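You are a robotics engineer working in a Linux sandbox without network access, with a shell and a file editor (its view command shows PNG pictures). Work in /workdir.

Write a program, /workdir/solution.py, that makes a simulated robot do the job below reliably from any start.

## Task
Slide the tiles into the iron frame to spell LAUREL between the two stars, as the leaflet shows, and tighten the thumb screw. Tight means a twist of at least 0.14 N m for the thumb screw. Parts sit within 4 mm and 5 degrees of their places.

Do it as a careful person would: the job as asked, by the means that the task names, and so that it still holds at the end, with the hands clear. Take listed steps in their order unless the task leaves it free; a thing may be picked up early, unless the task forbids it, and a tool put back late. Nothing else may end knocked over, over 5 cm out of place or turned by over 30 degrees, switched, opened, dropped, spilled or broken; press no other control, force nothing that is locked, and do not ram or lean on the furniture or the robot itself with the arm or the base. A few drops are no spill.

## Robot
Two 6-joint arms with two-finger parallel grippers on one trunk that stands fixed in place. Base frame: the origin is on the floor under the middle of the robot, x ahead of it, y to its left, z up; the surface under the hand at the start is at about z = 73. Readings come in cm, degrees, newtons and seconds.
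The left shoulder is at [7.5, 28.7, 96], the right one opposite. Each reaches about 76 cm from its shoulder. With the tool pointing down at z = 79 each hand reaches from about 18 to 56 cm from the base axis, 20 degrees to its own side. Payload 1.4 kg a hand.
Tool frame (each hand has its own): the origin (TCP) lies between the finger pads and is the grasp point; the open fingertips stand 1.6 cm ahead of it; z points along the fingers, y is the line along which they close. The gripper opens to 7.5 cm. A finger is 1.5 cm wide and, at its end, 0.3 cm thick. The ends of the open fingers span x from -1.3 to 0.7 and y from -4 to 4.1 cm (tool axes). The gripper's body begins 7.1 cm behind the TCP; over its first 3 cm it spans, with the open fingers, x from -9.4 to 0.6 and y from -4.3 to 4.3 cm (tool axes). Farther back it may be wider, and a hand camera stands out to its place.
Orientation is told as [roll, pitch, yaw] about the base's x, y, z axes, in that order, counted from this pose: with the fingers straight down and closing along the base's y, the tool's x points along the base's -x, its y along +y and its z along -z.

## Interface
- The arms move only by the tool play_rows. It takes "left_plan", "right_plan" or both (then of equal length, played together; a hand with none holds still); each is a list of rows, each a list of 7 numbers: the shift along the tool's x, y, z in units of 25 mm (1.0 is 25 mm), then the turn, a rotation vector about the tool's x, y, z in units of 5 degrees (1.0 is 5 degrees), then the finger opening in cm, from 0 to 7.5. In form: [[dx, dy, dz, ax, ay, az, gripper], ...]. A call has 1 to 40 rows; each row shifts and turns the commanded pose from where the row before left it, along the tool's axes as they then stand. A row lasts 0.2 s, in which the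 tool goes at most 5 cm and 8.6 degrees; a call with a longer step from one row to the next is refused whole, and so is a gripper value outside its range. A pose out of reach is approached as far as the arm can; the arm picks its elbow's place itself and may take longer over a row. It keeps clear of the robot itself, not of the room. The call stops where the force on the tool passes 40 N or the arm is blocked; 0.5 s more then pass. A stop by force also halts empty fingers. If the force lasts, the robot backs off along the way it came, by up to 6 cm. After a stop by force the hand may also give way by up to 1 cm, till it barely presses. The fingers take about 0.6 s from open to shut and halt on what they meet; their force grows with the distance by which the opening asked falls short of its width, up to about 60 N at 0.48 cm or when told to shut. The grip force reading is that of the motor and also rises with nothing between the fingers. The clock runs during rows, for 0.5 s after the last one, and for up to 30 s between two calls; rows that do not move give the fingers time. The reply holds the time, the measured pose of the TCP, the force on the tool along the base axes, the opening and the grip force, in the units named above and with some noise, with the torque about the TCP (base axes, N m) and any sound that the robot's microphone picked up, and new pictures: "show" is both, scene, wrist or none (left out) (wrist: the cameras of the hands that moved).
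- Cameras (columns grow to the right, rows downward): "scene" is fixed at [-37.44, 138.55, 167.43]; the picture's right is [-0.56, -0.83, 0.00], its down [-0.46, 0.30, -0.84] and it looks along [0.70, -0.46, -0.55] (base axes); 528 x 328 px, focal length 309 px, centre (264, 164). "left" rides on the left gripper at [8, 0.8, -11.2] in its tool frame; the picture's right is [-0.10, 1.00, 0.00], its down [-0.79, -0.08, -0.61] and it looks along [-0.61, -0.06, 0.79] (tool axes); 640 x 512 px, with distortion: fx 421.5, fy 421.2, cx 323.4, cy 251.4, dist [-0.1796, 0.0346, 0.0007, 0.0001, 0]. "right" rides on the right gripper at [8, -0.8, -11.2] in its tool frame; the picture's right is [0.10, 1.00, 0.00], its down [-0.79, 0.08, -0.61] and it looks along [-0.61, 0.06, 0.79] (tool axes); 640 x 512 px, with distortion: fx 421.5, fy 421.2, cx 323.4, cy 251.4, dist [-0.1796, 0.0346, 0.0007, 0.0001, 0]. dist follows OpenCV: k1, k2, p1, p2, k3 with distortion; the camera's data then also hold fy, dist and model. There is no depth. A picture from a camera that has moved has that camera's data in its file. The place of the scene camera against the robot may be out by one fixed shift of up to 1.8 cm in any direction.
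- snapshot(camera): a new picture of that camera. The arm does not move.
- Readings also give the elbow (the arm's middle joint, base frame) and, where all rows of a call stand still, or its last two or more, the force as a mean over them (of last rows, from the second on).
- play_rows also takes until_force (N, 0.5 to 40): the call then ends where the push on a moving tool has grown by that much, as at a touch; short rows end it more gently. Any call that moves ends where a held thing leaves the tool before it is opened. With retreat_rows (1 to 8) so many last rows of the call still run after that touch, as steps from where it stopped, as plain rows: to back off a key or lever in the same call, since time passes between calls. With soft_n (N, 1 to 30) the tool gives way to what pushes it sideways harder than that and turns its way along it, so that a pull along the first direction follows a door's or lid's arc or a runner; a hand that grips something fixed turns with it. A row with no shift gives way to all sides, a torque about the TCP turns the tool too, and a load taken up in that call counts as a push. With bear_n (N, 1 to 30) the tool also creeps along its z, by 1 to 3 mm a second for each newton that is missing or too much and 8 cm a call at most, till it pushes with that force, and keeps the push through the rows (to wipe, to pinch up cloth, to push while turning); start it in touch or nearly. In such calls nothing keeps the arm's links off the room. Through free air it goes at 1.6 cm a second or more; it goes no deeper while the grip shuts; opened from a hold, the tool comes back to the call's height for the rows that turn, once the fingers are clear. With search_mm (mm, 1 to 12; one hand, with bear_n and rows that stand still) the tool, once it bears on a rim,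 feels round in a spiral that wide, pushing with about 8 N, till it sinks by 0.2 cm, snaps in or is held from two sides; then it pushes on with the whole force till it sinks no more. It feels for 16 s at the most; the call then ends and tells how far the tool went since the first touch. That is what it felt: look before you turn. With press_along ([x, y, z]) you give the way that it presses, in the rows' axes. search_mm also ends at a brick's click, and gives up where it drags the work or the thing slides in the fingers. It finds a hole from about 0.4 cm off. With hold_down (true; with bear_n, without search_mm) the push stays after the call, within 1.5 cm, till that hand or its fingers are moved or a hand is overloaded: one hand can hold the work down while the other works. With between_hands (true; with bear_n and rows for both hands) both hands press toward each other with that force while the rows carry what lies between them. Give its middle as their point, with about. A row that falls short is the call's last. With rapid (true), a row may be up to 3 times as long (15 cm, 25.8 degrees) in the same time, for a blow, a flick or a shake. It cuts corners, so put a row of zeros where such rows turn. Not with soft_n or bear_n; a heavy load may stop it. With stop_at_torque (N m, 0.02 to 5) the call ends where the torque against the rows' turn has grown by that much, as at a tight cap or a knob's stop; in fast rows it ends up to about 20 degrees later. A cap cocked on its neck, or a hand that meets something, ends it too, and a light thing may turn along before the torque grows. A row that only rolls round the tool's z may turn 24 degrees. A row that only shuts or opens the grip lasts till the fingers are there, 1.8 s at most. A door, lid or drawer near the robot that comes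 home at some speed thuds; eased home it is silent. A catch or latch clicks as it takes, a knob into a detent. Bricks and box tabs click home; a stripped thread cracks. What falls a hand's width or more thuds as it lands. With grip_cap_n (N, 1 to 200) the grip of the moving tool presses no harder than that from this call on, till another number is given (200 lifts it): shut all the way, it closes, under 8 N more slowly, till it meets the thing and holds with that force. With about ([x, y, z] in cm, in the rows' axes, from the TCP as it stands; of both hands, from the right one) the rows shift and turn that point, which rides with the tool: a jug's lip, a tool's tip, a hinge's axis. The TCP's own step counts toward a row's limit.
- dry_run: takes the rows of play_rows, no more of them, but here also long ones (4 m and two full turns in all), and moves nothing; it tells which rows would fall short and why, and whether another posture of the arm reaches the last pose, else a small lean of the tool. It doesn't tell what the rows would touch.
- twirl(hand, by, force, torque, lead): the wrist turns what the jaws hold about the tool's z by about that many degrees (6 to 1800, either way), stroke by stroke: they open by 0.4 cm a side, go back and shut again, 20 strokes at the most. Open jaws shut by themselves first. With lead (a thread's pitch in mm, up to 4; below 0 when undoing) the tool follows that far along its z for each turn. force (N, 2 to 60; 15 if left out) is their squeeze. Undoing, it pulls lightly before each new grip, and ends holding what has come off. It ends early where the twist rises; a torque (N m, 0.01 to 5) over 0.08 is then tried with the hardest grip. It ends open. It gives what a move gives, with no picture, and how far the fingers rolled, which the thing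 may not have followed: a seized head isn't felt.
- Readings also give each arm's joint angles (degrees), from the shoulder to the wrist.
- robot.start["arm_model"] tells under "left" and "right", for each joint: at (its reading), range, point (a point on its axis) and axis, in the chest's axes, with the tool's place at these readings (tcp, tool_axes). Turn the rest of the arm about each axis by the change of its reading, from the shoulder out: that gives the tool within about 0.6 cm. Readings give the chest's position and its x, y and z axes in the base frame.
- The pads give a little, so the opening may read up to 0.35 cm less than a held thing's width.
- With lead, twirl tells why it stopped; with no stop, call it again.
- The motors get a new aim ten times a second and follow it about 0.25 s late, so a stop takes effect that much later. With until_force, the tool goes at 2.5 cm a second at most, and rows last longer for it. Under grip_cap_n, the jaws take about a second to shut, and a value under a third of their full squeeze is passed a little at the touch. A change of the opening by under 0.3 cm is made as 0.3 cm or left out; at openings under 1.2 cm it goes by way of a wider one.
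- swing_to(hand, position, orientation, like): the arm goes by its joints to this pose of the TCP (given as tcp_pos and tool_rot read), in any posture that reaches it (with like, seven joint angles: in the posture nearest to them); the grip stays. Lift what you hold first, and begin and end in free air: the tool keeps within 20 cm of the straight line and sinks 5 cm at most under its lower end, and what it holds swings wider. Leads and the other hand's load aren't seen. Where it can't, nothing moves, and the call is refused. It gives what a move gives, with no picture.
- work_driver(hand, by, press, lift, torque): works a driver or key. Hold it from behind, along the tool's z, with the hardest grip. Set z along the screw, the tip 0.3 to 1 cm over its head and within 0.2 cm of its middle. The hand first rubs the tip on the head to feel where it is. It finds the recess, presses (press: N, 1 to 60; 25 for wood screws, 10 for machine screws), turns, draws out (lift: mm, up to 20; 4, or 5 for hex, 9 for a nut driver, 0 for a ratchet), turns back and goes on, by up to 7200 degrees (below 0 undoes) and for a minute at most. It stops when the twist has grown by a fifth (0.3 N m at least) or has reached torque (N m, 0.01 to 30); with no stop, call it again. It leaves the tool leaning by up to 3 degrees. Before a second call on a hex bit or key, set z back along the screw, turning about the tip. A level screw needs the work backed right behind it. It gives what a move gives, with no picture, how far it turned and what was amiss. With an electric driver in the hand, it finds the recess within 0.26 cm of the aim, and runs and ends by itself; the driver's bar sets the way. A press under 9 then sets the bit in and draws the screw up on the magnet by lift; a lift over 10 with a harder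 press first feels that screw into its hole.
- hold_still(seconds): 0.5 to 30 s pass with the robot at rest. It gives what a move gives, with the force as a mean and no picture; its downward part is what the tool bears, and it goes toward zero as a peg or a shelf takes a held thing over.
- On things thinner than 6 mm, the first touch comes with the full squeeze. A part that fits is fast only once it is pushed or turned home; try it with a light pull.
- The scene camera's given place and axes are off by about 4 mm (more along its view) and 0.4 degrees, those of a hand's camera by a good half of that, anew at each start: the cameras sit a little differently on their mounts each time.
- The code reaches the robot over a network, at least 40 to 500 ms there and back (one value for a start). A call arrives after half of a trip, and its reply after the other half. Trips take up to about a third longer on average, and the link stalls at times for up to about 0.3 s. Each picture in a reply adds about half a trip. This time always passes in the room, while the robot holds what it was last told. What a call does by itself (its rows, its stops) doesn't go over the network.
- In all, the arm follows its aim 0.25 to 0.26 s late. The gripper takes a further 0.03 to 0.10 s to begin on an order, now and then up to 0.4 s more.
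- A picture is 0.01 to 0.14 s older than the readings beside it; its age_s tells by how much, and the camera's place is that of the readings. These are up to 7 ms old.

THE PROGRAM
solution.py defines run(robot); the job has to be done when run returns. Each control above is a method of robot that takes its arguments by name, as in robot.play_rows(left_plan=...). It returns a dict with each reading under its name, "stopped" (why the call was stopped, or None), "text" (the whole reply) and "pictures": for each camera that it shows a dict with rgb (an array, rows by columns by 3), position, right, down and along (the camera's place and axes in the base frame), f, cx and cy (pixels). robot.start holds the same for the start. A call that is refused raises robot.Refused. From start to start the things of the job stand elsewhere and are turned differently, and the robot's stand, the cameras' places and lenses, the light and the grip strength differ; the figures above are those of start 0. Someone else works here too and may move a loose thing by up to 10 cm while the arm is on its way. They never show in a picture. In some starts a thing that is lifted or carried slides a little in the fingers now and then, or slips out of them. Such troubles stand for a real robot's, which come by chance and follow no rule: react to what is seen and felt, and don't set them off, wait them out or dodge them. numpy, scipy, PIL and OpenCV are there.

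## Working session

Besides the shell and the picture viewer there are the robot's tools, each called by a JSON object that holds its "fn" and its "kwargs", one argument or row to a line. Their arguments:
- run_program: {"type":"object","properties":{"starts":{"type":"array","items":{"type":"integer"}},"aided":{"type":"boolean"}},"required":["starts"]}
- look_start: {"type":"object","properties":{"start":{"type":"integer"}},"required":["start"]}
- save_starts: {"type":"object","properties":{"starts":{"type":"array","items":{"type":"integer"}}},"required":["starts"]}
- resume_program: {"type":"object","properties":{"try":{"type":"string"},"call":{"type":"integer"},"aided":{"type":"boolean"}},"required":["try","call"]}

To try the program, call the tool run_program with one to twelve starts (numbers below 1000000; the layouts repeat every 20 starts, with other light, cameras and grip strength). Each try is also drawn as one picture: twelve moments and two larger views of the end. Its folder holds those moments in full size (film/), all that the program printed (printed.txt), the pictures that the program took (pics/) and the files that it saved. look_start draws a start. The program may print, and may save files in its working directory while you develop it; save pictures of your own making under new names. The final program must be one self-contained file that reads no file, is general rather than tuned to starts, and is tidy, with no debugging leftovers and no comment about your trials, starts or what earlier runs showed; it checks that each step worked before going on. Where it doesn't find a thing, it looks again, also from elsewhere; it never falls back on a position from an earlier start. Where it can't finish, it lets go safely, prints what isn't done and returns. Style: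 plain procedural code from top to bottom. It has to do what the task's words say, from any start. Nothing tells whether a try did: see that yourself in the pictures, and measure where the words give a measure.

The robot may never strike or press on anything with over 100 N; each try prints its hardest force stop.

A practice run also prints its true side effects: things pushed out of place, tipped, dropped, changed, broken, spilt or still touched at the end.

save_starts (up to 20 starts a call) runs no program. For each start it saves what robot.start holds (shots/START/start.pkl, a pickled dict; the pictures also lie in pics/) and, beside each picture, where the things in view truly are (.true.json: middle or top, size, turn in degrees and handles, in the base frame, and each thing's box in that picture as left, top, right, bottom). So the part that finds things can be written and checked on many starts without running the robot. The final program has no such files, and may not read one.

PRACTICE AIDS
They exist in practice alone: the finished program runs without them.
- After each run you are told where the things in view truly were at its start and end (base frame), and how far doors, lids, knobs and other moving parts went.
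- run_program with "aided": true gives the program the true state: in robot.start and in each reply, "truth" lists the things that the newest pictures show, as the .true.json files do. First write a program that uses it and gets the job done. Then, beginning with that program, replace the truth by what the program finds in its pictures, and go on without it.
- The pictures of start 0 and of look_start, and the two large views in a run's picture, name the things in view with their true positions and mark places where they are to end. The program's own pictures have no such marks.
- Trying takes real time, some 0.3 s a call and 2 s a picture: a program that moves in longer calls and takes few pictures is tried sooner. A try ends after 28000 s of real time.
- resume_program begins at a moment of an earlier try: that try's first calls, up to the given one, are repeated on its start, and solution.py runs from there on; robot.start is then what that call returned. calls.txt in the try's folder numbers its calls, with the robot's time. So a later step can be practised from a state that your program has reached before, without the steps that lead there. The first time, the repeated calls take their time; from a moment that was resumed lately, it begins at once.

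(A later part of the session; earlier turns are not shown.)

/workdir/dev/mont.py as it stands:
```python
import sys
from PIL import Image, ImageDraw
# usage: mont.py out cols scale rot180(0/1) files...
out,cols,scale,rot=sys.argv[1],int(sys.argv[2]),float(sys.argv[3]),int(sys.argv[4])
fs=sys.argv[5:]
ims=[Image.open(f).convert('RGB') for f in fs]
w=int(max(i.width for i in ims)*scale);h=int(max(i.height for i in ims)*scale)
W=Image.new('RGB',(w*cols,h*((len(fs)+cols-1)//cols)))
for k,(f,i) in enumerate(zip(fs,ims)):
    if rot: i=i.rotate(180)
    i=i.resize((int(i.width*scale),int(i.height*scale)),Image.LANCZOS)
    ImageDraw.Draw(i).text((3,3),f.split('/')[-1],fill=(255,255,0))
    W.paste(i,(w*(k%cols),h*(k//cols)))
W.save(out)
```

```bash
cd /workdir; cat dev/p3_vision.py
```

```text
# ---------------------------------------------------------------- pictures

def look(arm):
    reply = arm["robot"].snapshot(camera=arm["hand"])
    if arm["hand"] + "_tcp_pos" in reply:
        take_readings(arm, reply)
    return make_view(arm, reply["pictures"][arm["hand"]])


def make_view(arm, picture):
    """A hand camera's picture as colour layers, with its lens, its pose and what the gripper hides."""
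    r, g, b = cv2.split(cv2.GaussianBlur(np.asarray(picture["rgb"], np.float32), (0, 0), 0.7))
    warm = np.maximum(r, g)
    view = dict(layers=[r, b, 250 * (b - warm) / (b + warm + 20), g - 1.45 * b], green=g,
                focal=np.array([picture["f"], picture["fy"]]), centre=np.array([picture["cx"], picture["cy"]]),
                dist=np.array(picture["dist"], float), pose=chain(arm["pose"], arm["mount"]),
                hidden=np.zeros(r.shape, np.uint8))
    finger = np.array([[x, y, z] for x, z, thick in ((-0.1, 0, 0.33), (1.0, 0, 0.33), (-0.1, 6.9, 2.5), (7.0, 6.9, 2.5))
                       for y in (0, thick)]) + LEFT * arm["width"] / 2
    for side in (-1, 1):
        hide(view, arm["pose"], finger * [1, side, 1], 3)
    hide(view, arm["pose"], [[x, y, z] for x in (0, 10) for y in (-6, -3, 0, 3, 6) for z in (8.7, 10.5)], 3)
    return view


def project(view, points):
    X = (np.asarray(points, float).reshape(-1, 3) - view["pose"][0]) @ view["pose"][1]
    x, y = np.clip(X[:, :2] / np.maximum(X[:, 2:], 1e-3), -3, 3).T
    k1, k2, p1, p2, k3 = view["dist"]
    r2 = x * x + y * y
    gain = 1 + r2 * (k1 + r2 * (k2 + r2 * k3))
    bent = np.stack([x * gain + 2 * p1 * x * y + p2 * (r2 + 2 * x * x),
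                     y * gain + 2 * p2 * x * y + p1 * (r2 + 2 * y * y)], 1)
    return bent * view["focal"] + view["centre"]


def sample(image, pixels, outside=0):
    flat = pixels.reshape(-1, 2).astype(np.float32)
    grid = np.resize(flat, (len(flat) // 1000 + 1, 1000, 2))
    values = cv2.remap(image, grid, None, cv2.INTER_LINEAR, borderValue=outside)
    return values.ravel()[:len(flat)].reshape(pixels.shape[:-1])


def visible(view, pixels):
    return sample(view["hidden"], pixels, 255) == 0


def hide(view, pose, corners, margin):
    """Mark the pixels that a convex thing with these corners covers."""
    hull = cv2.convexHull(np.round(project(view, pose[0] + np.array(corners) @ pose[1].T)).astype(np.int32))
    cv2.fillConvexPoly(view["hidden"], hull, 255)
    cv2.polylines(view["hidden"], [hull], True, 255, 2 * margin)


def flat_view(view, layer, pose, xs, ys):
    """A layer as it lies on the xy plane of the pose, and where it can be seen."""
    p, R = pose
    pixels = project(view, p + xs[:, None, None] * R[:, 0] + ys[:, None] * R[:, 1]).reshape(len(xs), len(ys), 2)
    return sample(view["layers"][layer], pixels), visible(view, pixels)


def calibrate_mount(arm):
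    """Correct the camera's place on the hand by where it sees the open fingertips."""
    view, (p, R) = look(arm), arm["pose"]
    tips = [p + R @ [-0.05, side * (arm["width"] / 2 + 0.15), 0.05] for side in (-1, 1)]
    seen = []
    for u, v in np.round(project(view, tips)).astype(int):
        patch = cv2.resize(view["green"][v - 25:v + 26, u - 25:u + 26], None, fx=4, fy=4)
        dark = patch < (np.percentile(patch, 5) + np.median(patch[:40])) / 2
        _, labels, stats, _ = cv2.connectedComponentsWithStats(dark.astype(np.uint8))
        if len(stats) < 2:
            return False
        rows, columns = np.nonzero(labels == 1 + np.argmax(stats[1:, cv2.CC_STAT_AREA]))
        end = np.array([columns[rows < rows.min() + 12].mean() + 0.5, rows.min()])
        seen.append(end / 4 - 0.5 + [u - 25, v - 25])
    offset = np.zeros(3)
    for _ in range(3):
        miss = (seen - project(view, tips - offset)).ravel()
        J = np.array([(project(view, tips - offset - 0.01 * e) - project(view, tips - offset)).ravel()
                      for e in np.eye(3)]).T / 0.01
        offset = offset + np.linalg.lstsq(J, miss, rcond=None)[0]
    if np.abs(miss).max() > 2 or np.linalg.norm(offset) > 0.9:
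        return False
    arm["mount"] = shifted(arm["mount"], R.T @ offset)
    return True


# ---------------------------------------------------------------- fitting shapes to pictures
# A shape is a function from the camera's place, in the thing's axes, to points on its edges.
# Each row holds the point, the edge's direction, the direction to its brighter side and the layer.

def edge(a, b, bright, layer, step=0.2):
    a, b = np.array(a, float), np.array(b, float)
    points = np.linspace(a, b, max(2, round(np.linalg.norm(b - a) / step)))
    return np.c_[points, np.tile(np.r_[unit(b - a), bright, layer], (len(points), 1))]


def tile_shape(eye):
    """The long sides and the borders of the blue and yellow stripes."""
    edges = []
    for s in (-1, 1):
        for x, bright, layer in ((2.814, -s, BLUE), (3.097, s, BLUE), (3.23, -s, RED),
                                 (3.76 if s * eye[0] > 3.75 else 3.71, -s, INK)):
            edges.append(edge((s * x, -1.45, 0), (s * x, 1.45, 0), bright * AHEAD, layer, 0.3))
        edges.append(edge((-2.5, s * 1.742, 0), (2.5, s * 1.742, 0), -s * LEFT, BLUE))
    return np.vstack(edges)


def frame_shape(eye):
    """The frame's outline against the board, seen from the robot's side."""
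    half, foot, wall, lip, length = 4.245, -0.655, 0.43, 0.98, 30.4
    edges = [edge((-half, a, foot), (-half, b, foot), -AHEAD, RED)
             for a, b in ((0.2, 1.1), (3.7, 5.0), (8.5, 12.0), (18.5, 22.0))]
    edges.append(edge((half, 0.2, wall), (half, BAY_LENGTH - 0.7, wall), AHEAD, RED))
    edges.append(edge((half, BAY_LENGTH, wall + 0.15), (half, BAY_LENGTH, lip - 0.1), -LEFT, RED))
    edges.append(edge((half, BAY_LENGTH + 0.2, lip), (half, length - 0.3, lip), AHEAD, RED, 0.4))
    z = 0 if eye[1] > 0 else -0.2
    edges.append(edge((-3, 0, z), (3, 0, z), -LEFT, RED))
    if eye[1] < length:
        edges.append(edge((-3.8, length, lip), (3.8, length, lip), LEFT, RED))
    scroll = np.array([[4.354, 5.25, -0.18], [4.964, 8.26, -0.18], [6.566, 11.27, -0.18], [7.03, 13.6, -0.18]])
    for half_scroll in (scroll, scroll * [1, -1, 1] + 30.96 * LEFT):
        for rod in (half_scroll * [-1, 1, 1], half_scroll[1:]):
            for a, b in zip(rod, rod[1:]):
                across = unit(np.cross(b - a, a - eye))
                for out in (across, -across):
                    edges.append(edge(a + 0.15 * (b - a) + 0.19 * out, b - 0.15 * (b - a) + 0.19 * out, out, RED, 0.3))
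    return np.vstack(edges)


def screw_shape(eye):
    """The outline of the brass head."""
    sight = unit(1.8 * UP - eye)
    across = unit(np.cross(sight, UP))
    edges = []
    for a in np.radians(np.arange(3, 360, 6)):
        out = np.cos(a) * across + np.sin(a) * np.cross(across, sight)
        for _ in range(2):
            point = max((r * unit(out * [1, 1, 0]) + z * UP for r, z in SCREW_HEAD), key=lambda p: p @ out)
            ray = unit(point - eye)
            out = unit(out - (out @ ray) * ray)
        edges.append(np.r_[point, np.cross(ray, out), -out, BRASS][None])
    radius, (top, bottom) = SCREW_HEAD[1][0], (SCREW_HEAD[1][1], SCREW_HEAD[2][1])
    for out in (across, -across):
        out = unit(out + radius * eye * [1, 1, 0] / (eye[:2] @ eye[:2]))
        edges.append(edge(radius * out + (bottom + 0.1) * UP, radius * out + (top - 0.1) * UP, -out, BRASS, 0.1))
    return np.vstack(edges)


def edge_strength(view, edges, pixels, along, normal):
    """How well each of the trial pixels (edge point, trial, 2) looks like its edge."""
    strength = np.zeros(pixels.shape[:2])
    for layer, image in enumerate(view["layers"]):
        k = edges[:, 9] == layer
        if k.any():
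            for t in (-1.5, 0, 1.5):
                centre = pixels[k] + t * along[k, None]
                strength[k] += sample(image, centre + normal[k, None]) - sample(image, centre - normal[k, None])
    return strength / 3 * visible(view, pixels)


def fit(view, guess, shape, search=10, slack=5.0):
    """The pose near the guess at which the shape's edges lie on those of the picture.

    search is how many pixels, and slack about how many degrees, the guess may be off.
    Gives the pose, the share of the edge points in sight that agree, and their number.
    """
    p, R = guess
    stiffness = np.repeat([1 / 2.0, 1 / np.radians(slack)], 3) ** 2
    for stage, span in enumerate((8, 6, 4, 3, 3)):
        edges = shape(R.T @ (view["pose"][0] - p))
        points = p + edges[:, :3] @ R.T
        pixels = project(view, points)
        along = unit(project(view, points + 0.02 * edges[:, 3:6] @ R.T) - pixels + 1e-9)
        normal = along[:, ::-1] * [1, -1]
        bright = project(view, points + 0.02 * edges[:, 6:9] @ R.T) - pixels
        normal *= np.sign((normal * bright).sum(1))[:, None]
        if stage == 0:
            steps = np.arange(-search, search + 1, 2.0)
            shifts = np.stack(np.meshgrid(steps, steps), -1).reshape(-1, 2)
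            score = np.clip(edge_strength(view, edges, pixels[:, None] + shifts, along, normal), 0, 25).sum(0)
            pixels = pixels + shifts[np.argmax(cv2.GaussianBlur(score.reshape(len(steps), -1), (0, 0), 1))]
        seen = visible(view, pixels)
        if seen.sum() < 15:
            return guess, 0.0, 0
        edges, pixels, along, normal = edges[seen], pixels[seen], along[seen], normal[seen]

        offsets = np.arange(-span - 1, span + 1.1, 0.5)
        profile = edge_strength(view, edges, pixels[:, None] + offsets[:, None] * normal[:, None], along, normal)
        k = 1 + np.argmax((profile * np.exp(-0.5 * (offsets / span / 1.5) ** 2))[:, 1:-1], 1)
        before, peak, after = (profile[np.arange(len(k)), k + i] for i in (-1, 0, 1))
        found = (peak > 6) & (peak >= before) & (peak >= after)
        fine = 0.25 * found * (before - after) / np.minimum(before - 2 * peak + after, -1e-6)
        targets = pixels + (offsets[k] + fine)[:, None] * normal

        for scale in (span, span / 2, span / 4):
            points = p + edges[:, :3] @ R.T
            pixels = project(view, points)
            miss = ((targets - pixels) * normal).sum(1)
            nudges = [*np.eye(3), *(np.cross(e, points - p) for e in np.eye(3))]
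            J = np.stack([((project(view, points + 1e-4 * n) - pixels) * normal).sum(1) for n in nudges], 1) / 1e-4
            weight = found / (1 + (miss / scale) ** 2) ** 2
            back = np.r_[guess[0] - p, turn_of(guess[1] @ R.T)]
            step = np.linalg.solve(J.T @ (weight[:, None] * J) + np.diag(stiffness),
                                   J.T @ (weight * miss) + stiffness * back)
            p, R = p + step[:3], turn(step[3:]) @ R
    good = found & (np.abs(miss) < 1.2)
    return (p, R), good.mean(), good.sum()


# ---------------------------------------------------------------- finding the things

def glyph(letter):
    k = GLYPH_NAMES.index(letter)
    cells = np.array([[".+#".index(c) / 2 for c in row.split()[k]] for row in GLYPHS.split("\n")[1:-1]], np.float32)
    return cv2.GaussianBlur(cv2.resize(cells, (60, 75)), (0, 0), 1.5)


def ink_on(view, pose, half_width=1.5):
    """The blue print round the origin of the pose, upright and in the scale of the glyphs."""
    ink, seen = flat_view(view, INK, pose, np.linspace(2.22, -2.22, 75),
                          np.linspace(half_width - 0.025, 0.025 - half_width, round(half_width * 40)))
    return cv2.GaussianBlur(np.clip((ink - 10) / 40, 0, 1), (0, 0), 3), seen


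def likeness(a, b, seen):
    if seen.mean() < 0.6:
        return 0.0
    a, b = a[seen] - a[seen].mean(), b[seen] - b[seen].mean()
    return a @ b / np.sqrt((a @ a + 1) * (b @ b + 1))


def read_tile(view, guess, search, slack=10.0):
    """The tile near the guess as (letter, pose), or None."""
    pose, share, count = fit(view, guess, tile_shape, search, slack)
    if share < 0.7 or count < 70:
        return None
    ink, seen = ink_on(view, pose)
    scores = [(likeness(ink, glyph(letter)[::way, ::way], seen), letter, way)
              for letter in GLYPH_NAMES for way in ((1,) if letter == "*" else (1, -1))]
    (best, letter, way), (second, _, _) = sorted(scores, reverse=True)[:2]
    if best < 0.7 or best - second < 0.06:
        return None
    return letter, pose if way > 0 else chain(pose, at(yaw=180))


def table_map(view, layer, height, cell):
    """A layer as seen from above at this height, and the function from its cells to places."""
    corner = np.array([15.0, view["pose"][0][1] - 40])
    image, seen = flat_view(view, layer, at(*corner, height), np.arange(0, 58, cell), np.arange(0, 80, cell))
    return image, seen, lambda cells: corner + cell * np.asarray(cells)


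def find_tiles(view):
    """All tiles in sight, found by their pairs of blue stripes."""
    height, eye = TABLE + 3, view["pose"][0]
    ink, seen, place = table_map(view, INK, height, 0.1)
    _, labels, stats, _ = cv2.connectedComponentsWithStats(((ink > 30) & seen).astype(np.uint8))
    stripes, tiles = [], []
    for k in np.flatnonzero((stats[:, cv2.CC_STAT_AREA] > 40) & (stats[:, cv2.CC_STAT_AREA] < 450)):
        points = place(np.argwhere(labels == k))
        spread, axes = np.linalg.eigh(np.cov(points.T))
        width, length = np.sqrt(12 * np.abs(spread))
        if width < 1.2 and 2.2 < length < 4.8:
            stripes.append((points.mean(0), axes[:, 1], length))
    for i, (a, axis_a, length_a) in enumerate(stripes):
        for b, axis_b, length_b in stripes[:i]:
            apart, way = np.linalg.norm(b - a), unit(b - a if b[0] > a[0] else a - b)
            if (5.2 < apart < 9 and 1.5 < 2 * apart / (length_a + length_b) < 2.6
                    and max(abs(way @ axis_a), abs(way @ axis_b)) < 0.35):
                middle = eye + (np.r_[(a + b) / 2, height] - eye) * 6.97 / apart
                tile = read_tile(view, at(*middle, yaw=np.degrees(np.arctan2(way[1], way[0]))), 4)
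                if tile:
                    tiles.append(tile)
    return tiles


def fit_frame(view, guess, search):
    pose, share, count = fit(view, guess, frame_shape, search, 2.0)
    return at(*pose[0], yaw=angles_of(pose[1])[2]) if share > 0.6 and count > 55 and tilt_of(pose[1]) < 5 else None


def find_frame(view):
    """The frame, found by the dark rectangle of its open end, or None."""
    height, cell = TABLE + 2.4, 0.25
    red, seen, place = table_map(view, RED, height, cell)
    dark = (seen * np.where(red < 0.42 * np.percentile(red[seen], 85), 1, -1)).astype(np.float32)
    x, y = np.mgrid[-40:41, -40:41] * cell
    best = []
    for yaw in range(-30, 31, 3):
        u, v, _ = np.tensordot(angles(yaw=-yaw)[:, :2], [x, y + 4], 1)
        inside, around = (abs(u) < 4.2) & (v > 0) & (v < 12), (abs(u) < 6.2) & (v > -2.5) & (v < 6)
        pattern = (inside / inside.sum() - (around & ~inside) / (around & ~inside).sum()).astype(np.float32)
        score = cv2.filter2D(dark, -1, pattern, borderType=cv2.BORDER_CONSTANT)
        best.append((score.max(), yaw, np.unravel_index(score.argmax(), score.shape)))
    score, yaw, cells = max(best)
    return fit_frame(view, at(*(place(cells) - [0, 4]), height - 0.2, yaw=yaw), 14) if score > 1.2 else None


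def fit_screw(view, guess, search, slack):
    pose, share, count = fit(view, guess, screw_shape, search, slack)
    span = np.linspace(-0.7, 0.7, 8)
    (brass, seen), (red, _) = (flat_view(view, layer, chain(pose, at(z=1.8)), span, span) for layer in (BRASS, RED))
    solid = seen.any() and np.median((brass / (red + 20))[seen]) > 0.15
    return pose if share > 0.6 and count > 35 and solid else None


def find_screw(view):
    """The upright screw, found as a brass disc, or None."""
    height, cell = TABLE + 3.7, 0.15
    brass, seen, place = table_map(view, BRASS, height, cell)
    brass = 250 * brass / (table_map(view, RED, height, cell)[0] + 20)
    radius = np.hypot(*np.mgrid[-20:21, -20:21]) * cell
    disc, ring = radius < 1.2, (radius > 2.1) & (radius < 3)
    score = cv2.filter2D(brass, -1, disc / disc.sum()) - cv2.filter2D(np.maximum(brass, -20), -1, ring / ring.sum())
    score *= cv2.erode(seen.astype(np.uint8), disc.astype(np.uint8))
    if score.max() < 20:
        return None
    head = place(np.unravel_index(score.argmax(), score.shape))
    return fit_screw(view, at(*head, height - 1.8), 8, 1.0)


def tile_in_channel(view, frame, letter, low, high):
    """Where between low and high along the channel this letter stands upright, or None."""
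    half = (high - low) / 2 + 1.5
    ink, seen = ink_on(view, chain(frame, at(0, (low + high) / 2, TILE_THICKNESS)), half)
    pattern = glyph(letter)
    scores = [likeness(ink[:, k:k + 60], pattern, seen[:, k:k + 60]) for k in range(ink.shape[1] - 59)]
    return high - 0.05 * np.argmax(scores) if max(scores) > 0.7 else None
```

```bash
cd /workdir; cat dev/p4_job.py
```

```text
# ---------------------------------------------------------------- looking round

class Stuck(Exception):
    """The job cannot go on."""


def take_arm(job, hand):
    """The arm of this hand, once the other one is out of its way."""
    park(job["left" if hand == "right" else "right"])
    return job[hand]


def apart(a, b):
    return np.linalg.norm((a[0] - b[0])[:2])


def forget_tile(job, pose):
    job["tiles"] = [tile for tile in job["tiles"] if apart(tile[1], pose) > 2.5]


def note_tile(job, letter, pose):
    forget_tile(job, pose)
    job["tiles"].append((letter, pose))


def loose_tiles(job, letter):
    """The known tiles with this letter that are not yet at home in the frame."""
    def at_home(pose):
        x, y, z = seen_from(job["frame"], pose)[0]
        return abs(x) < 1.5 and z < 1.6 and CHANNEL_LENGTH - job["placed"] * TILE_WIDTH < y < CHANNEL_LENGTH
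    return [pose for name, pose in job["tiles"] if name == letter and not at_home(pose)]


def level(arm, view, up):
    """Take this direction of the view for the vertical, which tells how the arm's readings lean."""
    arm.update(bend=turn(np.cross(unit(up), UP)) @ arm["bend"], levelled=True)
    take_readings(arm, arm["reply"])
    view["pose"] = chain(arm["pose"], arm["mount"])


def scan(job, arm):
    """Note all that this hand's camera sees."""
    view = look(arm)
    tiles = find_tiles(view)
    if len(tiles) > 1 and not arm["levelled"]:
        level(arm, view, np.median([pose[1][:, 2] for _, pose in tiles], axis=0))
        tiles = find_tiles(view)
    for tile in tiles:
        note_tile(job, *tile)
    job["screw"] = find_screw(view) or job["screw"]
    if arm["hand"] == "right":
        job["frame"] = find_frame(view) or job["frame"]


def view_of(arm, x, y):
    """A pose from which the camera sees this place and its surroundings below the fingertips."""
    poses = [chain(at(x, y, TABLE + 3, pitch=-pitch), at(-5, 0, 20)) for pitch in (10, 15, 20, 25, 30)]
    return next((pose for pose in poses if in_reach(arm, pose)), None)


def search(job, what, found, near=None):
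    """Look over the table from one place after another, beginning near a given pose, until found()."""
    places = [(x, side * y) for x, y in ((50, 22), (46, 10), (60, 28), (34, 8), (44, 40), (60, 8), (32, 28))
              for side in (1, -1)]
    if near:
        places = [near[0][:2]] + sorted(places, key=lambda place: np.linalg.norm(near[0][:2] - place))
    for x, y in places:
        if found():
            return
        hand = "left" if y > 4 else "right"
        pose = view_of(job[hand], x, y)
        if pose:
            arm = take_arm(job, hand)
            arm["grip"] = WIDE
            travel(arm, pose, CLEAR, pace=4)
            scan(job, arm)
    if not found():
        raise Stuck(what + " is nowhere to be seen")


def measure_frame(job, view):
    """Bring the frame's pose up to date from a close picture. True if it shows the frame."""
    frame = fit_frame(view, job["frame"], 24) or find_frame(view)
    job["frame"] = frame or job["frame"]
    return frame is not None


def measure_tile(view, letter, guess):
    """The pose of the tile with this letter that lies at the guess or near it, or None."""
    tile = read_tile(view, guess, 30)
    if tile and tile[0] == letter:
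        return tile[1]
    poses = [pose for name, pose in find_tiles(view) if name == letter and apart(pose, guess) < 3]
    return poses[0] if poses else None


# ---------------------------------------------------------------- tiles

def tile_grasps(flips=(0,)):
    """Poses of the hand on a tile. Leaning the fingers forward lets the arm reach farther."""
    return [chain(at(yaw=flip), at(-0.5, 0, 0.1 - TILE_THICKNESS, pitch=-lean))
            for lean in (22, 28, 34, 12, 0, -12) for flip in flips]


def backed_off(pose, by=3.5):
    return chain(pose, at(z=by))


def can_take(arm, tile, grasp):
    return in_reach(arm, chain(tile, grasp), backed_off(chain(tile, grasp)))


def grasp_for_frame(job, tile):
    """A grasp with which the right hand can take this tile and set it into the frame, or None."""
    bay = chain(job["frame"], at(0, 3, TILE_THICKNESS, pitch=NOSE_DOWN))
    return next((grasp for grasp in tile_grasps() if can_take(job["right"], tile, grasp)
                 and in_reach(job["right"], chain(bay, grasp))), None)


def is_seated(job, tile):
    """Whether the tile lies upright on the floor of the channel."""
    (x, y, z), R = seen_from(job["frame"], tile)
    rises_by = z + np.abs(R[2, :2]) @ [TILE_LENGTH / 2, TILE_WIDTH / 2] - TILE_THICKNESS
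    under_lips = y + TILE_WIDTH / 2 > BAY_LENGTH + 0.3
    return abs(x) < 0.6 and 0.5 < y < CHANNEL_LENGTH and R[0, 0] > 0.99 and rises_by < (0.7 if under_lips else 0.28)


def hover_over(job, arm, letter, tile, grasp):
    """Bring the open hand over the tile and give its pose as seen from there, or None."""
    forget_tile(job, tile)
    arm["grip"] = TILE_WIDTH + 2
    travel(arm, backed_off(chain(tile, grasp)), CLEAR)
    view = look(arm)
    seen = measure_tile(view, letter, tile)
    if seen and tilt_of(seen[1]) < 2:
        level(arm, view, seen[1][:, 2] + UP)
        seen = measure_tile(view, letter, seen)
    if arm["hand"] == "right" and abs(seen_from(job["frame"], tile)[0][0]) < 1.5:
        job["frame"] = fit_frame(view, job["frame"], 24) or job["frame"]
    if seen is None:
        search(job, f"the {letter} tile", lambda: loose_tiles(job, letter), near=tile)
    else:
        note_tile(job, letter, seen)
    return seen


def pick_tile(job, arm, letter, tile, grasp):
    """Take the tile below the hand and lift it. Gives its pose in the hand, or None."""
    move(arm, backed_off(chain(tile, grasp), 1.8), chain(tile, grasp), pace=1.0)
    for _ in range(3):
        tile = measure_tile(look(arm), letter, tile)
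        if tile is None:
            break
        miss = tile[1].T @ (arm["pose"][0] - chain(tile, grasp)[0])
        if abs(miss[0]) < 0.5 and abs(miss[1]) < 0.4 and abs(miss[2]) < 0.15:
            break
        move(arm, chain(tile, grasp), pace=1.0, touching=True)
    if tile is not None:
        set_grip(arm, 0, grip_cap_n=TILE_SQUEEZE)
        if abs(arm["width"] - TILE_WIDTH) < 0.45 and rise(arm, max(1.2, CARRY - arm["pose"][0][2])):
            lifted = measure_tile(look(arm), letter, chain(arm["pose"], undo(grasp)))
            if lifted and np.linalg.norm(seen_from(lifted, arm["pose"])[0] - grasp[0]) < 1.5:
                forget_tile(job, tile)
                return seen_from(arm["pose"], lifted)
    return None


def let_go(arm):
    """Open the fingers a little and lift them clear."""
    set_grip(arm, min(WIDE, max(arm["width"] + 1, TILE_WIDTH + 1)))
    rise(arm, 2.5)


def lost_tile(job, arm, letter):
    """Withdraw from a tile that is not held as it should be, and find where it lies now."""
    where = arm["pose"]
    if abs(arm["width"] - TILE_WIDTH) < 0.45:
        move(arm, (np.r_[where[0][:2], TABLE], where[1]), pace=0.5, touching=True, until_force=8)
    let_go(arm)
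    job["tiles"] = [tile for tile in job["tiles"] if tile[0] != letter or apart(tile[1], where) > 6]
    known = len(loose_tiles(job, letter))
    search(job, f"the {letter} tile", lambda: len(loose_tiles(job, letter)) > known, near=where)


def plan_relay(job, tile):
    """A hand, a grasp and a pose on the free table from which the right hand can go on with the tile."""
    others = [pose for _, pose in job["tiles"] if apart(pose, tile) > 1] + [job["screw"]] * bool(job["screw"])
    spots = [at(job["frame"][0][0] - 13.5, y, TABLE + TILE_THICKNESS, yaw=yaw)
             for y in (0, -9, 9) for yaw in (0, 45, -45, 90, -90)]
    spots = [spot for spot in spots if all(apart(spot, other) > 8.5 for other in others)]
    for hand in ("left", "right") if tile[0][1] > 0 else ("right", "left"):
        for grasp in tile_grasps(flips=(0, 180)):
            if can_take(job[hand], tile, grasp):
                for spot in spots:
                    if can_take(job[hand], spot, grasp) and grasp_for_frame(job, spot):
                        return hand, grasp, spot
    raise Stuck("a tile lies out of reach")


def relay_tile(job, letter, tile):
    """Move a tile that is too far or the wrong way round to the free table in front of the frame."""
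    hand, grasp, spot = plan_relay(job, tile)
    arm = take_arm(job, hand)
    tile = hover_over(job, arm, letter, tile, grasp)
    if tile is None:
        return
    held = pick_tile(job, arm, letter, tile, grasp)
    if held:
        goal = chain(spot, undo(held))
        if travel(arm, shifted(goal, 1.2 * UP), CARRY, pace=2.5):
            move(arm, shifted(goal, -0.5 * UP), pace=0.5, touching=True)
            note_tile(job, letter, chain(arm["pose"], held))
            return let_go(arm)
    lost_tile(job, arm, letter)


def seat_tile(job, arm, letter, held):
    """Set the held tile into the open bay: far end first, up against the far wall, then level.

    Gives the tile's pose after letting go, or None if it did not get that far.
    """
    room = min(BAY_LENGTH, home_of(job["placed"]) + TILE_WIDTH / 2 - 0.5)
    y = room - TILE_WIDTH / 2 - 0.65

    def hand_at(x, z, pitch):
        far_edge = at(TILE_LENGTH / 2, 0, -TILE_THICKNESS)
        return chain(job["frame"], at(TILE_LENGTH / 2 + x, y, z, pitch=pitch), undo(far_edge), undo(held))

    if not travel(arm, hand_at(-0.35, 2.0, NOSE_DOWN), CARRY, pace=2.5):
        return None
    for height in (1.0, 1.0, 1.0, 1.0):
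        view = look(arm)
        tile = measure_tile(view, letter, chain(arm["pose"], held))
        if tile is None or not measure_frame(job, view):
            return None
        held = seen_from(arm["pose"], tile)
        miss = hand_at(-0.35, height, NOSE_DOWN)[0] - arm["pose"][0]
        if np.abs(miss[:2]).max() < 0.2 and abs(miss[2]) < 0.5:
            break
        if not move(arm, hand_at(-0.35, height, NOSE_DOWN), pace=0.8):
            return None
    move(arm, hand_at(-0.35, -0.3, NOSE_DOWN), hand_at(0.4, -0.3, NOSE_DOWN), hand_at(0.4, -0.3, 0),
         pace=0.4, touching=True)
    set_grip(arm, PUSH_OPENING)
    view = look(arm)
    measure_frame(job, view)
    return measure_tile(view, letter, chain(job["frame"], at(0, y, TILE_THICKNESS)))


def home_of(index):
    return CHANNEL_LENGTH - (index + 0.5) * TILE_WIDTH


def pusher(arm, frame, y, height):
    """The hand's pose with the right fingertip here in the channel and the left one above the tiles."""
    for lean in range(17, 50, 2):
        pose = chain(frame, at(-0.4, y, height, roll=lean, pitch=-max(22, 0.8 * lean)), at(y=PUSH_OPENING / 2))
        if in_reach(arm, pose):
            return pose
    raise Stuck("the end of the frame is out of reach")


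def push_home(job, arm, letter, tile):
    """Slide a seated tile along the channel until it meets the others. True if it is seen to be there."""
    home, arm["grip"], pressed = home_of(job["placed"]), PUSH_OPENING, False
    for _ in range(9):
        x, y, z = seen_from(job["frame"], tile)[0]
        if pressed and y > home - 0.7:
            return True
        frame = chain(job["frame"], at(x, 0, z - TILE_THICKNESS))
        side, goal = y - TILE_WIDTH / 2, home - TILE_WIDTH / 2 + 1.0
        tip = seen_from(frame, chain(arm["pose"], at(y=-arm["width"] / 2)))[0]
        if tip[2] > 0.55 or not -1.0 < tip[1] - side < 0.15:
            rise(arm, max(0.0, 1.3 - tip[2]))
            move(arm, pusher(arm, frame, side - 0.6, 1.3), pusher(arm, frame, side - 0.6, 0.1), pace=1.0)
        elif tip[1] < side - 0.15:
            move(arm, pusher(arm, frame, tip[1], 0.1), pace=1.0, touching=True)
        steps = np.ceil((goal - side) / 8)
        free = move(arm, pusher(arm, frame, side + (goal - side) / max(steps, 1), 0.1),
                    pace=0.7, touching=True, until_force=14)
        pressed = steps <= 1 or not free
        tip = seen_from(frame, chain(arm["pose"], at(y=-arm["width"] / 2)))[0]
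        view = look(arm)
        tile = (measure_tile(view, letter, chain(frame, at(0, min(home, tip[1] + TILE_WIDTH / 2), TILE_THICKNESS)))
                or measure_tile(view, letter, tile))
        if tile is None:
            break
    return False


def insert_tile(job, letter):
    """One go at the next tile, from wherever it lies. True once it is at home."""
    search(job, f"the {letter} tile", lambda: loose_tiles(job, letter))
    tile = min(loose_tiles(job, letter), key=lambda pose: (not is_seated(job, pose),
                                                          grasp_for_frame(job, pose) is None, -pose[0][0]))
    grasp = grasp_for_frame(job, tile)
    if grasp is None:
        relay_tile(job, letter, tile)
        return False
    arm = take_arm(job, "right")
    tile = hover_over(job, arm, letter, tile, grasp)
    if tile is None:
        return False
    if not is_seated(job, tile):
        held = pick_tile(job, arm, letter, tile, grasp)
        tile = held and seat_tile(job, arm, letter, held)
    if tile and is_seated(job, tile):
        forget_tile(job, tile)
        if push_home(job, arm, letter, tile):
            move(arm, shifted(arm["pose"], -0.6 * job["frame"][1][:, 1]), pace=1.0, touching=True)
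            return True
    lost_tile(job, arm, letter)
    return False


# ---------------------------------------------------------------- the job

def prepare(job):
    for hand in ("left", "right"):
        park(job[hand])
        calibrate_mount(job[hand])
    search(job, "the frame", lambda: job["frame"] and job["left"]["levelled"] and job["right"]["levelled"])


def run(robot):
    job = dict(left=new_arm(robot, "left"), right=new_arm(robot, "right"), tiles=[], frame=None, screw=None, placed=0)
    try:
        prepare(job)
        for letter in SIGN:
            if not any(insert_tile(job, letter) for _ in range(8)):
                raise Stuck(f"the {letter} tile does not go in")
            job["placed"] += 1
    except (Stuck, robot.Refused) as trouble:
        print("Not finished:", trouble)
    park(job["right"])
    park(job["left"])
```

```bash
cd /workdir; cat dev/tail.py; echo ------; cat dev/env.py; echo -----; cat dev/moves.py; echo ----; cat dev/pics.py
```

```text
# ================================================================ development harness
import pickle as _pickle, time as _time, sys as _sys, traceback as _tb
np.set_printoptions(precision=2, suppress=True, linewidth=200)
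_LOG = dict(views=[], n=0, t=0, truth=None)
def _f(pose): return 'None' if not pose else '(%.2f %.2f %.2f | %.1f %.1f %.1f)' % (*pose[0], *angles_of(pose[1]))
def _say(*a): print('[%d %.0fs]' % (_LOG['n'], _LOG['t']), *a)
class _Proxy:
    def __init__(s, r): s._r = r; s.start = r.start; s.Refused = r.Refused
    def __getattr__(s, name):
        def call(**k):
            _LOG['n'] += 1
            if _LOG['n'] > _LOG.get('limit', 9999): raise KeyError('limit')
            try: r = getattr(s._r, name)(**k)
            except s.Refused as e:
                _say('REFUSED', name, e); raise
            _LOG['t'] = r.get('t', _LOG['t']); _LOG['last'] = r
            _LOG.setdefault('calls', []).append((_LOG['n'], name, k, {a: b for a, b in r.items() if a != 'pictures'}))
            if r.get('truth'): _LOG['truth'] = r['truth']
            extra = [l for l in r['text'].split('\n') if not l.startswith(('left_', 'right_', 'chest', 't:', 'truth', 'pictures', 'right joints', 'left joints', 'stopped'))]
            if r.get('stopped') or 'out of reach' in r['text'] or name in ('twirl',) or any('sound' in l or 'heard' in l for l in extra) or _LOG['n'] < 0: _say('REPLY', name, r.get('stopped'), ' / '.join(extra)[:500])
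            return r
        return call
_look = look
def look(arm):
    v = _look(arm)
    _LOG['views'].append(dict(n=_LOG['n'], hand=arm['hand'], pose=arm['pose'], mount=arm['mount'], width=arm['width'], by=_sys._getframe(1).f_code.co_name,
        lens={k: x for k, x in _LOG['last']['pictures'][arm['hand']].items() if k != 'rgb'}, truth=_LOG['truth'], frame=_LOG.get('job', {}).get('frame'), fits=[]))
    return v
_fit = fit
def fit(view, guess, shape, search=10, slack=5.0):
    r = _fit(view, guess, shape, search, slack)
    if _LOG['views']: _LOG['views'][-1]['fits'].append((shape.__name__, guess, search, slack, r))
    return r
def _trace(name, show):
    f = globals()[name]
    def g(*a, **k):
        r = f(*a, **k)
        t = show(r, *a, **k)
        if t: _say(name, t)
        return r
    globals()[name] = g
def _rel(p): return _f(seen_from(_LOG['job']['frame'], p)) if p else 'None'
def _lastfit(): 
    f = _LOG['views'][-1]['fits']; return ' '.join('%s:%.2f/%d' % (x[0][0], x[4][1], x[4][2]) for x in f[-4:])
def _mt(r, view, letter, guess):
    arm = _LOG['job'][_LOG['views'][-1]['hand']]
    return '%s %s hand-in-tile %s in-frame %s w %.2f F %s %s' % (_LOG['views'][-1]['by'], letter, _f(r and seen_from(r, arm['pose'])), _rel(r), arm['width'], arm['reply'][arm['hand'] + '_wrist_force'], _lastfit())
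_trace('measure_tile', _mt)
_trace('measure_frame', lambda r, job, view: None if r else 'FAILED ' + _lastfit())
_trace('calibrate_mount', lambda r, arm: '%s %s' % (r, arm['mount'][0]))
_trace('scan', lambda r, job, arm: '%s bend %s tiles %s frame %s screw %s' % (arm['hand'], np.degrees(turn_of(arm['bend'])), ' '.join('%s(%.1f %.1f %.1f %.0f)' % (l, *p[0], angles_of(p[1])[2]) for l, p in job['tiles']), _f(job['frame']), job['screw'] and job['screw'][0]))
_trace('insert_tile', lambda r, job, letter: '%s -> %s' % (letter, r))
_lost = lost_tile
def lost_tile(job, arm, letter):
    _say('LOST', letter, 'w', arm['width']); return _lost(job, arm, letter)
_LOG['moves'] = []
_move = move
def move(arm, *poses, **k):
    q0, lag = arm['q'], arm['lag'].copy()
    r = _move(arm, *poses, **k)
    qt = inverse(arm, tcp_for(arm, poses[-1]), arm['q'])[0]; qc = inverse(arm, arm['aim'], arm['q'])[0]
    _LOG['moves'].append(dict(n=_LOG['n'], hand=arm['hand'], by=_sys._getframe(1).f_code.co_name, q0=q0, qt=qt, qc=qc, q=arm['q'], lag=lag, k=k, goal=poses[-1], pose=arm['pose'], F=arm['reply'][arm['hand'] + '_wrist_force'], done=r))
    return r
_prepare = prepare
def prepare(job):
    _LOG['job'] = job; return _prepare(job)
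_run = run
def run(robot):
    try:
        (globals().get('experiment') or _run)(_Proxy(robot))
    except KeyError as e:
        print('KeyError', e, '' if 'limit' in str(e) else _tb.format_exc())
    except Exception:
        print('EXCEPTION', _tb.format_exc())
    _say('END')
    _pickle.dump(_LOG['moves'], open('moves.pkl', 'wb'))
    _pickle.dump(_LOG['calls'], open('calls.pkl', 'wb'))
    _pickle.dump(_LOG['views'], open('views.pkl', 'wb'))
------
import sys,pickle,time,json,glob; sys.path.insert(0,'/workdir/dev')
import os
src=''.join(open(f'/workdir/dev/{f}.py').read() for f in ('p1_head','p2_arm','p3_vision','p4_job') if os.path.exists(f'/workdir/dev/{f}.py'))
exec(src)
np.set_printoptions(precision=2,suppress=True,linewidth=170)
class Fake:
    class Refused(Exception): pass
    def swing_to(s,**k): return s.start
    def snapshot(s,camera): return s.cur
def fake(st):
    rb=Fake(); rb.start=pickle.load(open(f'/workdir/shots/{st}/start.pkl','rb'))
    return rb,{h:new_arm(rb,h) for h in ('left','right')}
def overlay(view,rgb,items):
    im=np.ascontiguousarray(rgb[:,:,::-1]).copy()
    s=4; im=cv2.resize(im,None,fx=s,fy=s,interpolation=cv2.INTER_CUBIC)
    for pose,shape in items:
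        e=shape(pose[1].T@(view['pose'][0]-pose[0])); px=project(view,pose[0]+e[:,:3]@pose[1].T)
        for u,ok in zip(px,visible(view,px)): cv2.circle(im,tuple(np.round((u+.5)*s-.5).astype(int)),2,(0,255,0) if ok else (0,0,255),-1)
    return im
def load_views(run):
    V=pickle.load(open(run+'/views.pkl','rb'))
    F=[f for f in sorted(glob.glob(run+'/pics/*.png'),key=lambda f:int(f.split('/')[-1].split('_')[0])) if '/000_' not in f]
    for v,f in zip(V,F): v['file']=f
    return {v['n']:v for v in V}
def view_from(v):
    rgb=cv2.imread(v['file'])[:,:,::-1]
    w=make_view(v,dict(v['lens'],rgb=rgb)); w['rgb']=rgb; return w
def fp(pose): return 'None' if not pose else '(%.2f %.2f %.2f | %.1f %.1f %.1f)' % (*pose[0], *angles_of(pose[1]))
def small(view,items,s=1.0):
    im=np.ascontiguousarray(view['rgb'][:,:,::-1]).copy(); im=((im/255.)**0.7*255).astype(np.uint8)
    for pose,shape in items:
        e=shape(pose[1].T@(view['pose'][0]-pose[0])); px=project(view,pose[0]+e[:,:3]@pose[1].T)
        for u,ok in zip(px,visible(view,px)):
            if ok: cv2.circle(im,tuple(np.round(u*16).astype(int)),14,(0,255,0),-1,cv2.LINE_AA,4)
    return cv2.resize(im[::-1,::-1],None,fx=s,fy=s)
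-----
import pickle,sys,numpy as np
np.set_printoptions(precision=2,suppress=True,linewidth=220,floatmode='fixed',sign=' ')
M=pickle.load(open(sys.argv[1]+'/moves.pkl','rb'))
a,b=(int(sys.argv[2]),int(sys.argv[3])) if len(sys.argv)>3 else (0,9999)
for m in M:
    if a<=m['n']<=b: print('%3d %s %-9s'%(m['n'],m['hand'][0],m['by'][:9]),'err',m['pose'][0]-m['goal'][0],'go',np.clip(m['qt']-m['q0'],-9.9,9.9)[:4],'lead',(m['qc']-m['qt'])[:4],'lag',(m['qc']-m['q'])[:4],'Fz',m['F'][2])
----
import sys,pickle,glob,subprocess
# pics.py run cols scale call...   (montage of the looks at these call numbers)
run=sys.argv[1]; V=pickle.load(open(run+'/views.pkl','rb'))
F=[f for f in sorted(glob.glob(run+'/pics/*.png'),key=lambda f:int(f.split('/')[-1].split('_')[0])) if '/000_' not in f]
by={v['n']:f for v,f in zip(V,F)}
subprocess.run(['python','/workdir/dev/mont.py','/tmp/m.png',sys.argv[2],sys.argv[3],'1']+[by[int(n)] for n in sys.argv[4:]])
```

```bash
cd /workdir; ls runs; ls runs/* | head -60; ls shots; ls shots/0; cat shots/0/pics/000_right.true.json | head -120
```

```text
002_start0
003_start0
004_start0
004_start1
004_start12
005_start0
006_start0
007_start0
007_start1
008_start0
009_start0
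010_start0
011_start1
runs/002_start0:
calls.txt
film
film.png
log.pkl
pics
printed.txt
solution.py

runs/003_start0:
calls.txt
film
film.png
log.pkl
pics
printed.txt
solution.py

runs/004_start0:
calls.txt
film
film.png
log.pkl
pics
printed.txt
solution.py

runs/004_start1:
calls.txt
film
film.png
log.pkl
pics
printed.txt
solution.py

runs/004_start12:
calls.txt
film
film.png
log.pkl
pics
printed.txt
solution.py

runs/005_start0:
calls.txt
film
film.png
pics
printed.txt
solution.py
views.pkl

runs/006_start0:
calls.txt
film
film.png
pics
printed.txt
0
1
10
11
12
13
14
15
16
17
18
19
2
3
4
5
6
7
8
9
pics
start.pkl
{"time_s": 0.0, "things": [{"name": "star tile", "centre": [56.1, 27.5, 75.6], "size": [3.5, 7.5, 0.7], "yaw": -88.0, "tilt": 0, "foot_top_z": [75.3, 76.0]}, {"name": "letter l tile", "centre": [45.4, -15.5, 75.6], "size": [3.5, 7.5, 0.7], "yaw": -93.0, "tilt": 0, "foot_top_z": [75.3, 76.0], "box": [543, 266, 604, 322]}, {"name": "letter a tile", "centre": [56.1, -22.5, 75.6], "size": [3.5, 7.5, 0.7], "yaw": -89.0, "tilt": 0, "foot_top_z": [75.3, 76.0]}, {"name": "letter u tile", "centre": [45.4, 34.5, 75.6], "size": [3.5, 7.5, 0.7], "yaw": 88.0, "tilt": 0, "foot_top_z": [75.3, 76.0]}, {"name": "letter r tile", "centre": [56.1, -15.5, 75.6], "size": [3.5, 7.5, 0.7], "yaw": -92.0, "tilt": 0, "foot_top_z": [75.3, 76.0], "box": [542, 335, 560, 349]}, {"name": "letter e tile", "centre": [45.4, -22.5, 75.6], "size": [3.5, 7.5, 0.7], "yaw": -87.0, "tilt": 0, "foot_top_z": [75.3, 76.0], "box": [500, 260, 545, 315]}, {"name": "letter l tile", "centre": [56.1, 34.5, 75.6], "size": [3.5, 7.5, 0.7], "yaw": 91.0, "tilt": 0, "foot_top_z": [75.3, 76.0]}, {"name": "star tile", "centre": [45.4, 27.5, 75.6], "size": [3.5, 7.5, 0.7], "yaw": -91.0, "tilt": 0, "foot_top_z": [75.3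, 76.0]}, {"name": "iron frame", "centre": [46.9, 6.0, 75.3], "size": [30.4, 14.7, 1.7], "yaw": -90.0, "tilt": 0, "foot_top_z": [74.5, 76.2], "box": [588, 273, 674, 353]}, {"name": "tile work board", "centre": [55.4, 6.0, 74.2], "size": [66.0, 32.0, 2.5], "yaw": -90.0, "tilt": 0, "foot_top_z": [73.0, 75.5], "box": [411, 225, 674, 433]}]}
```

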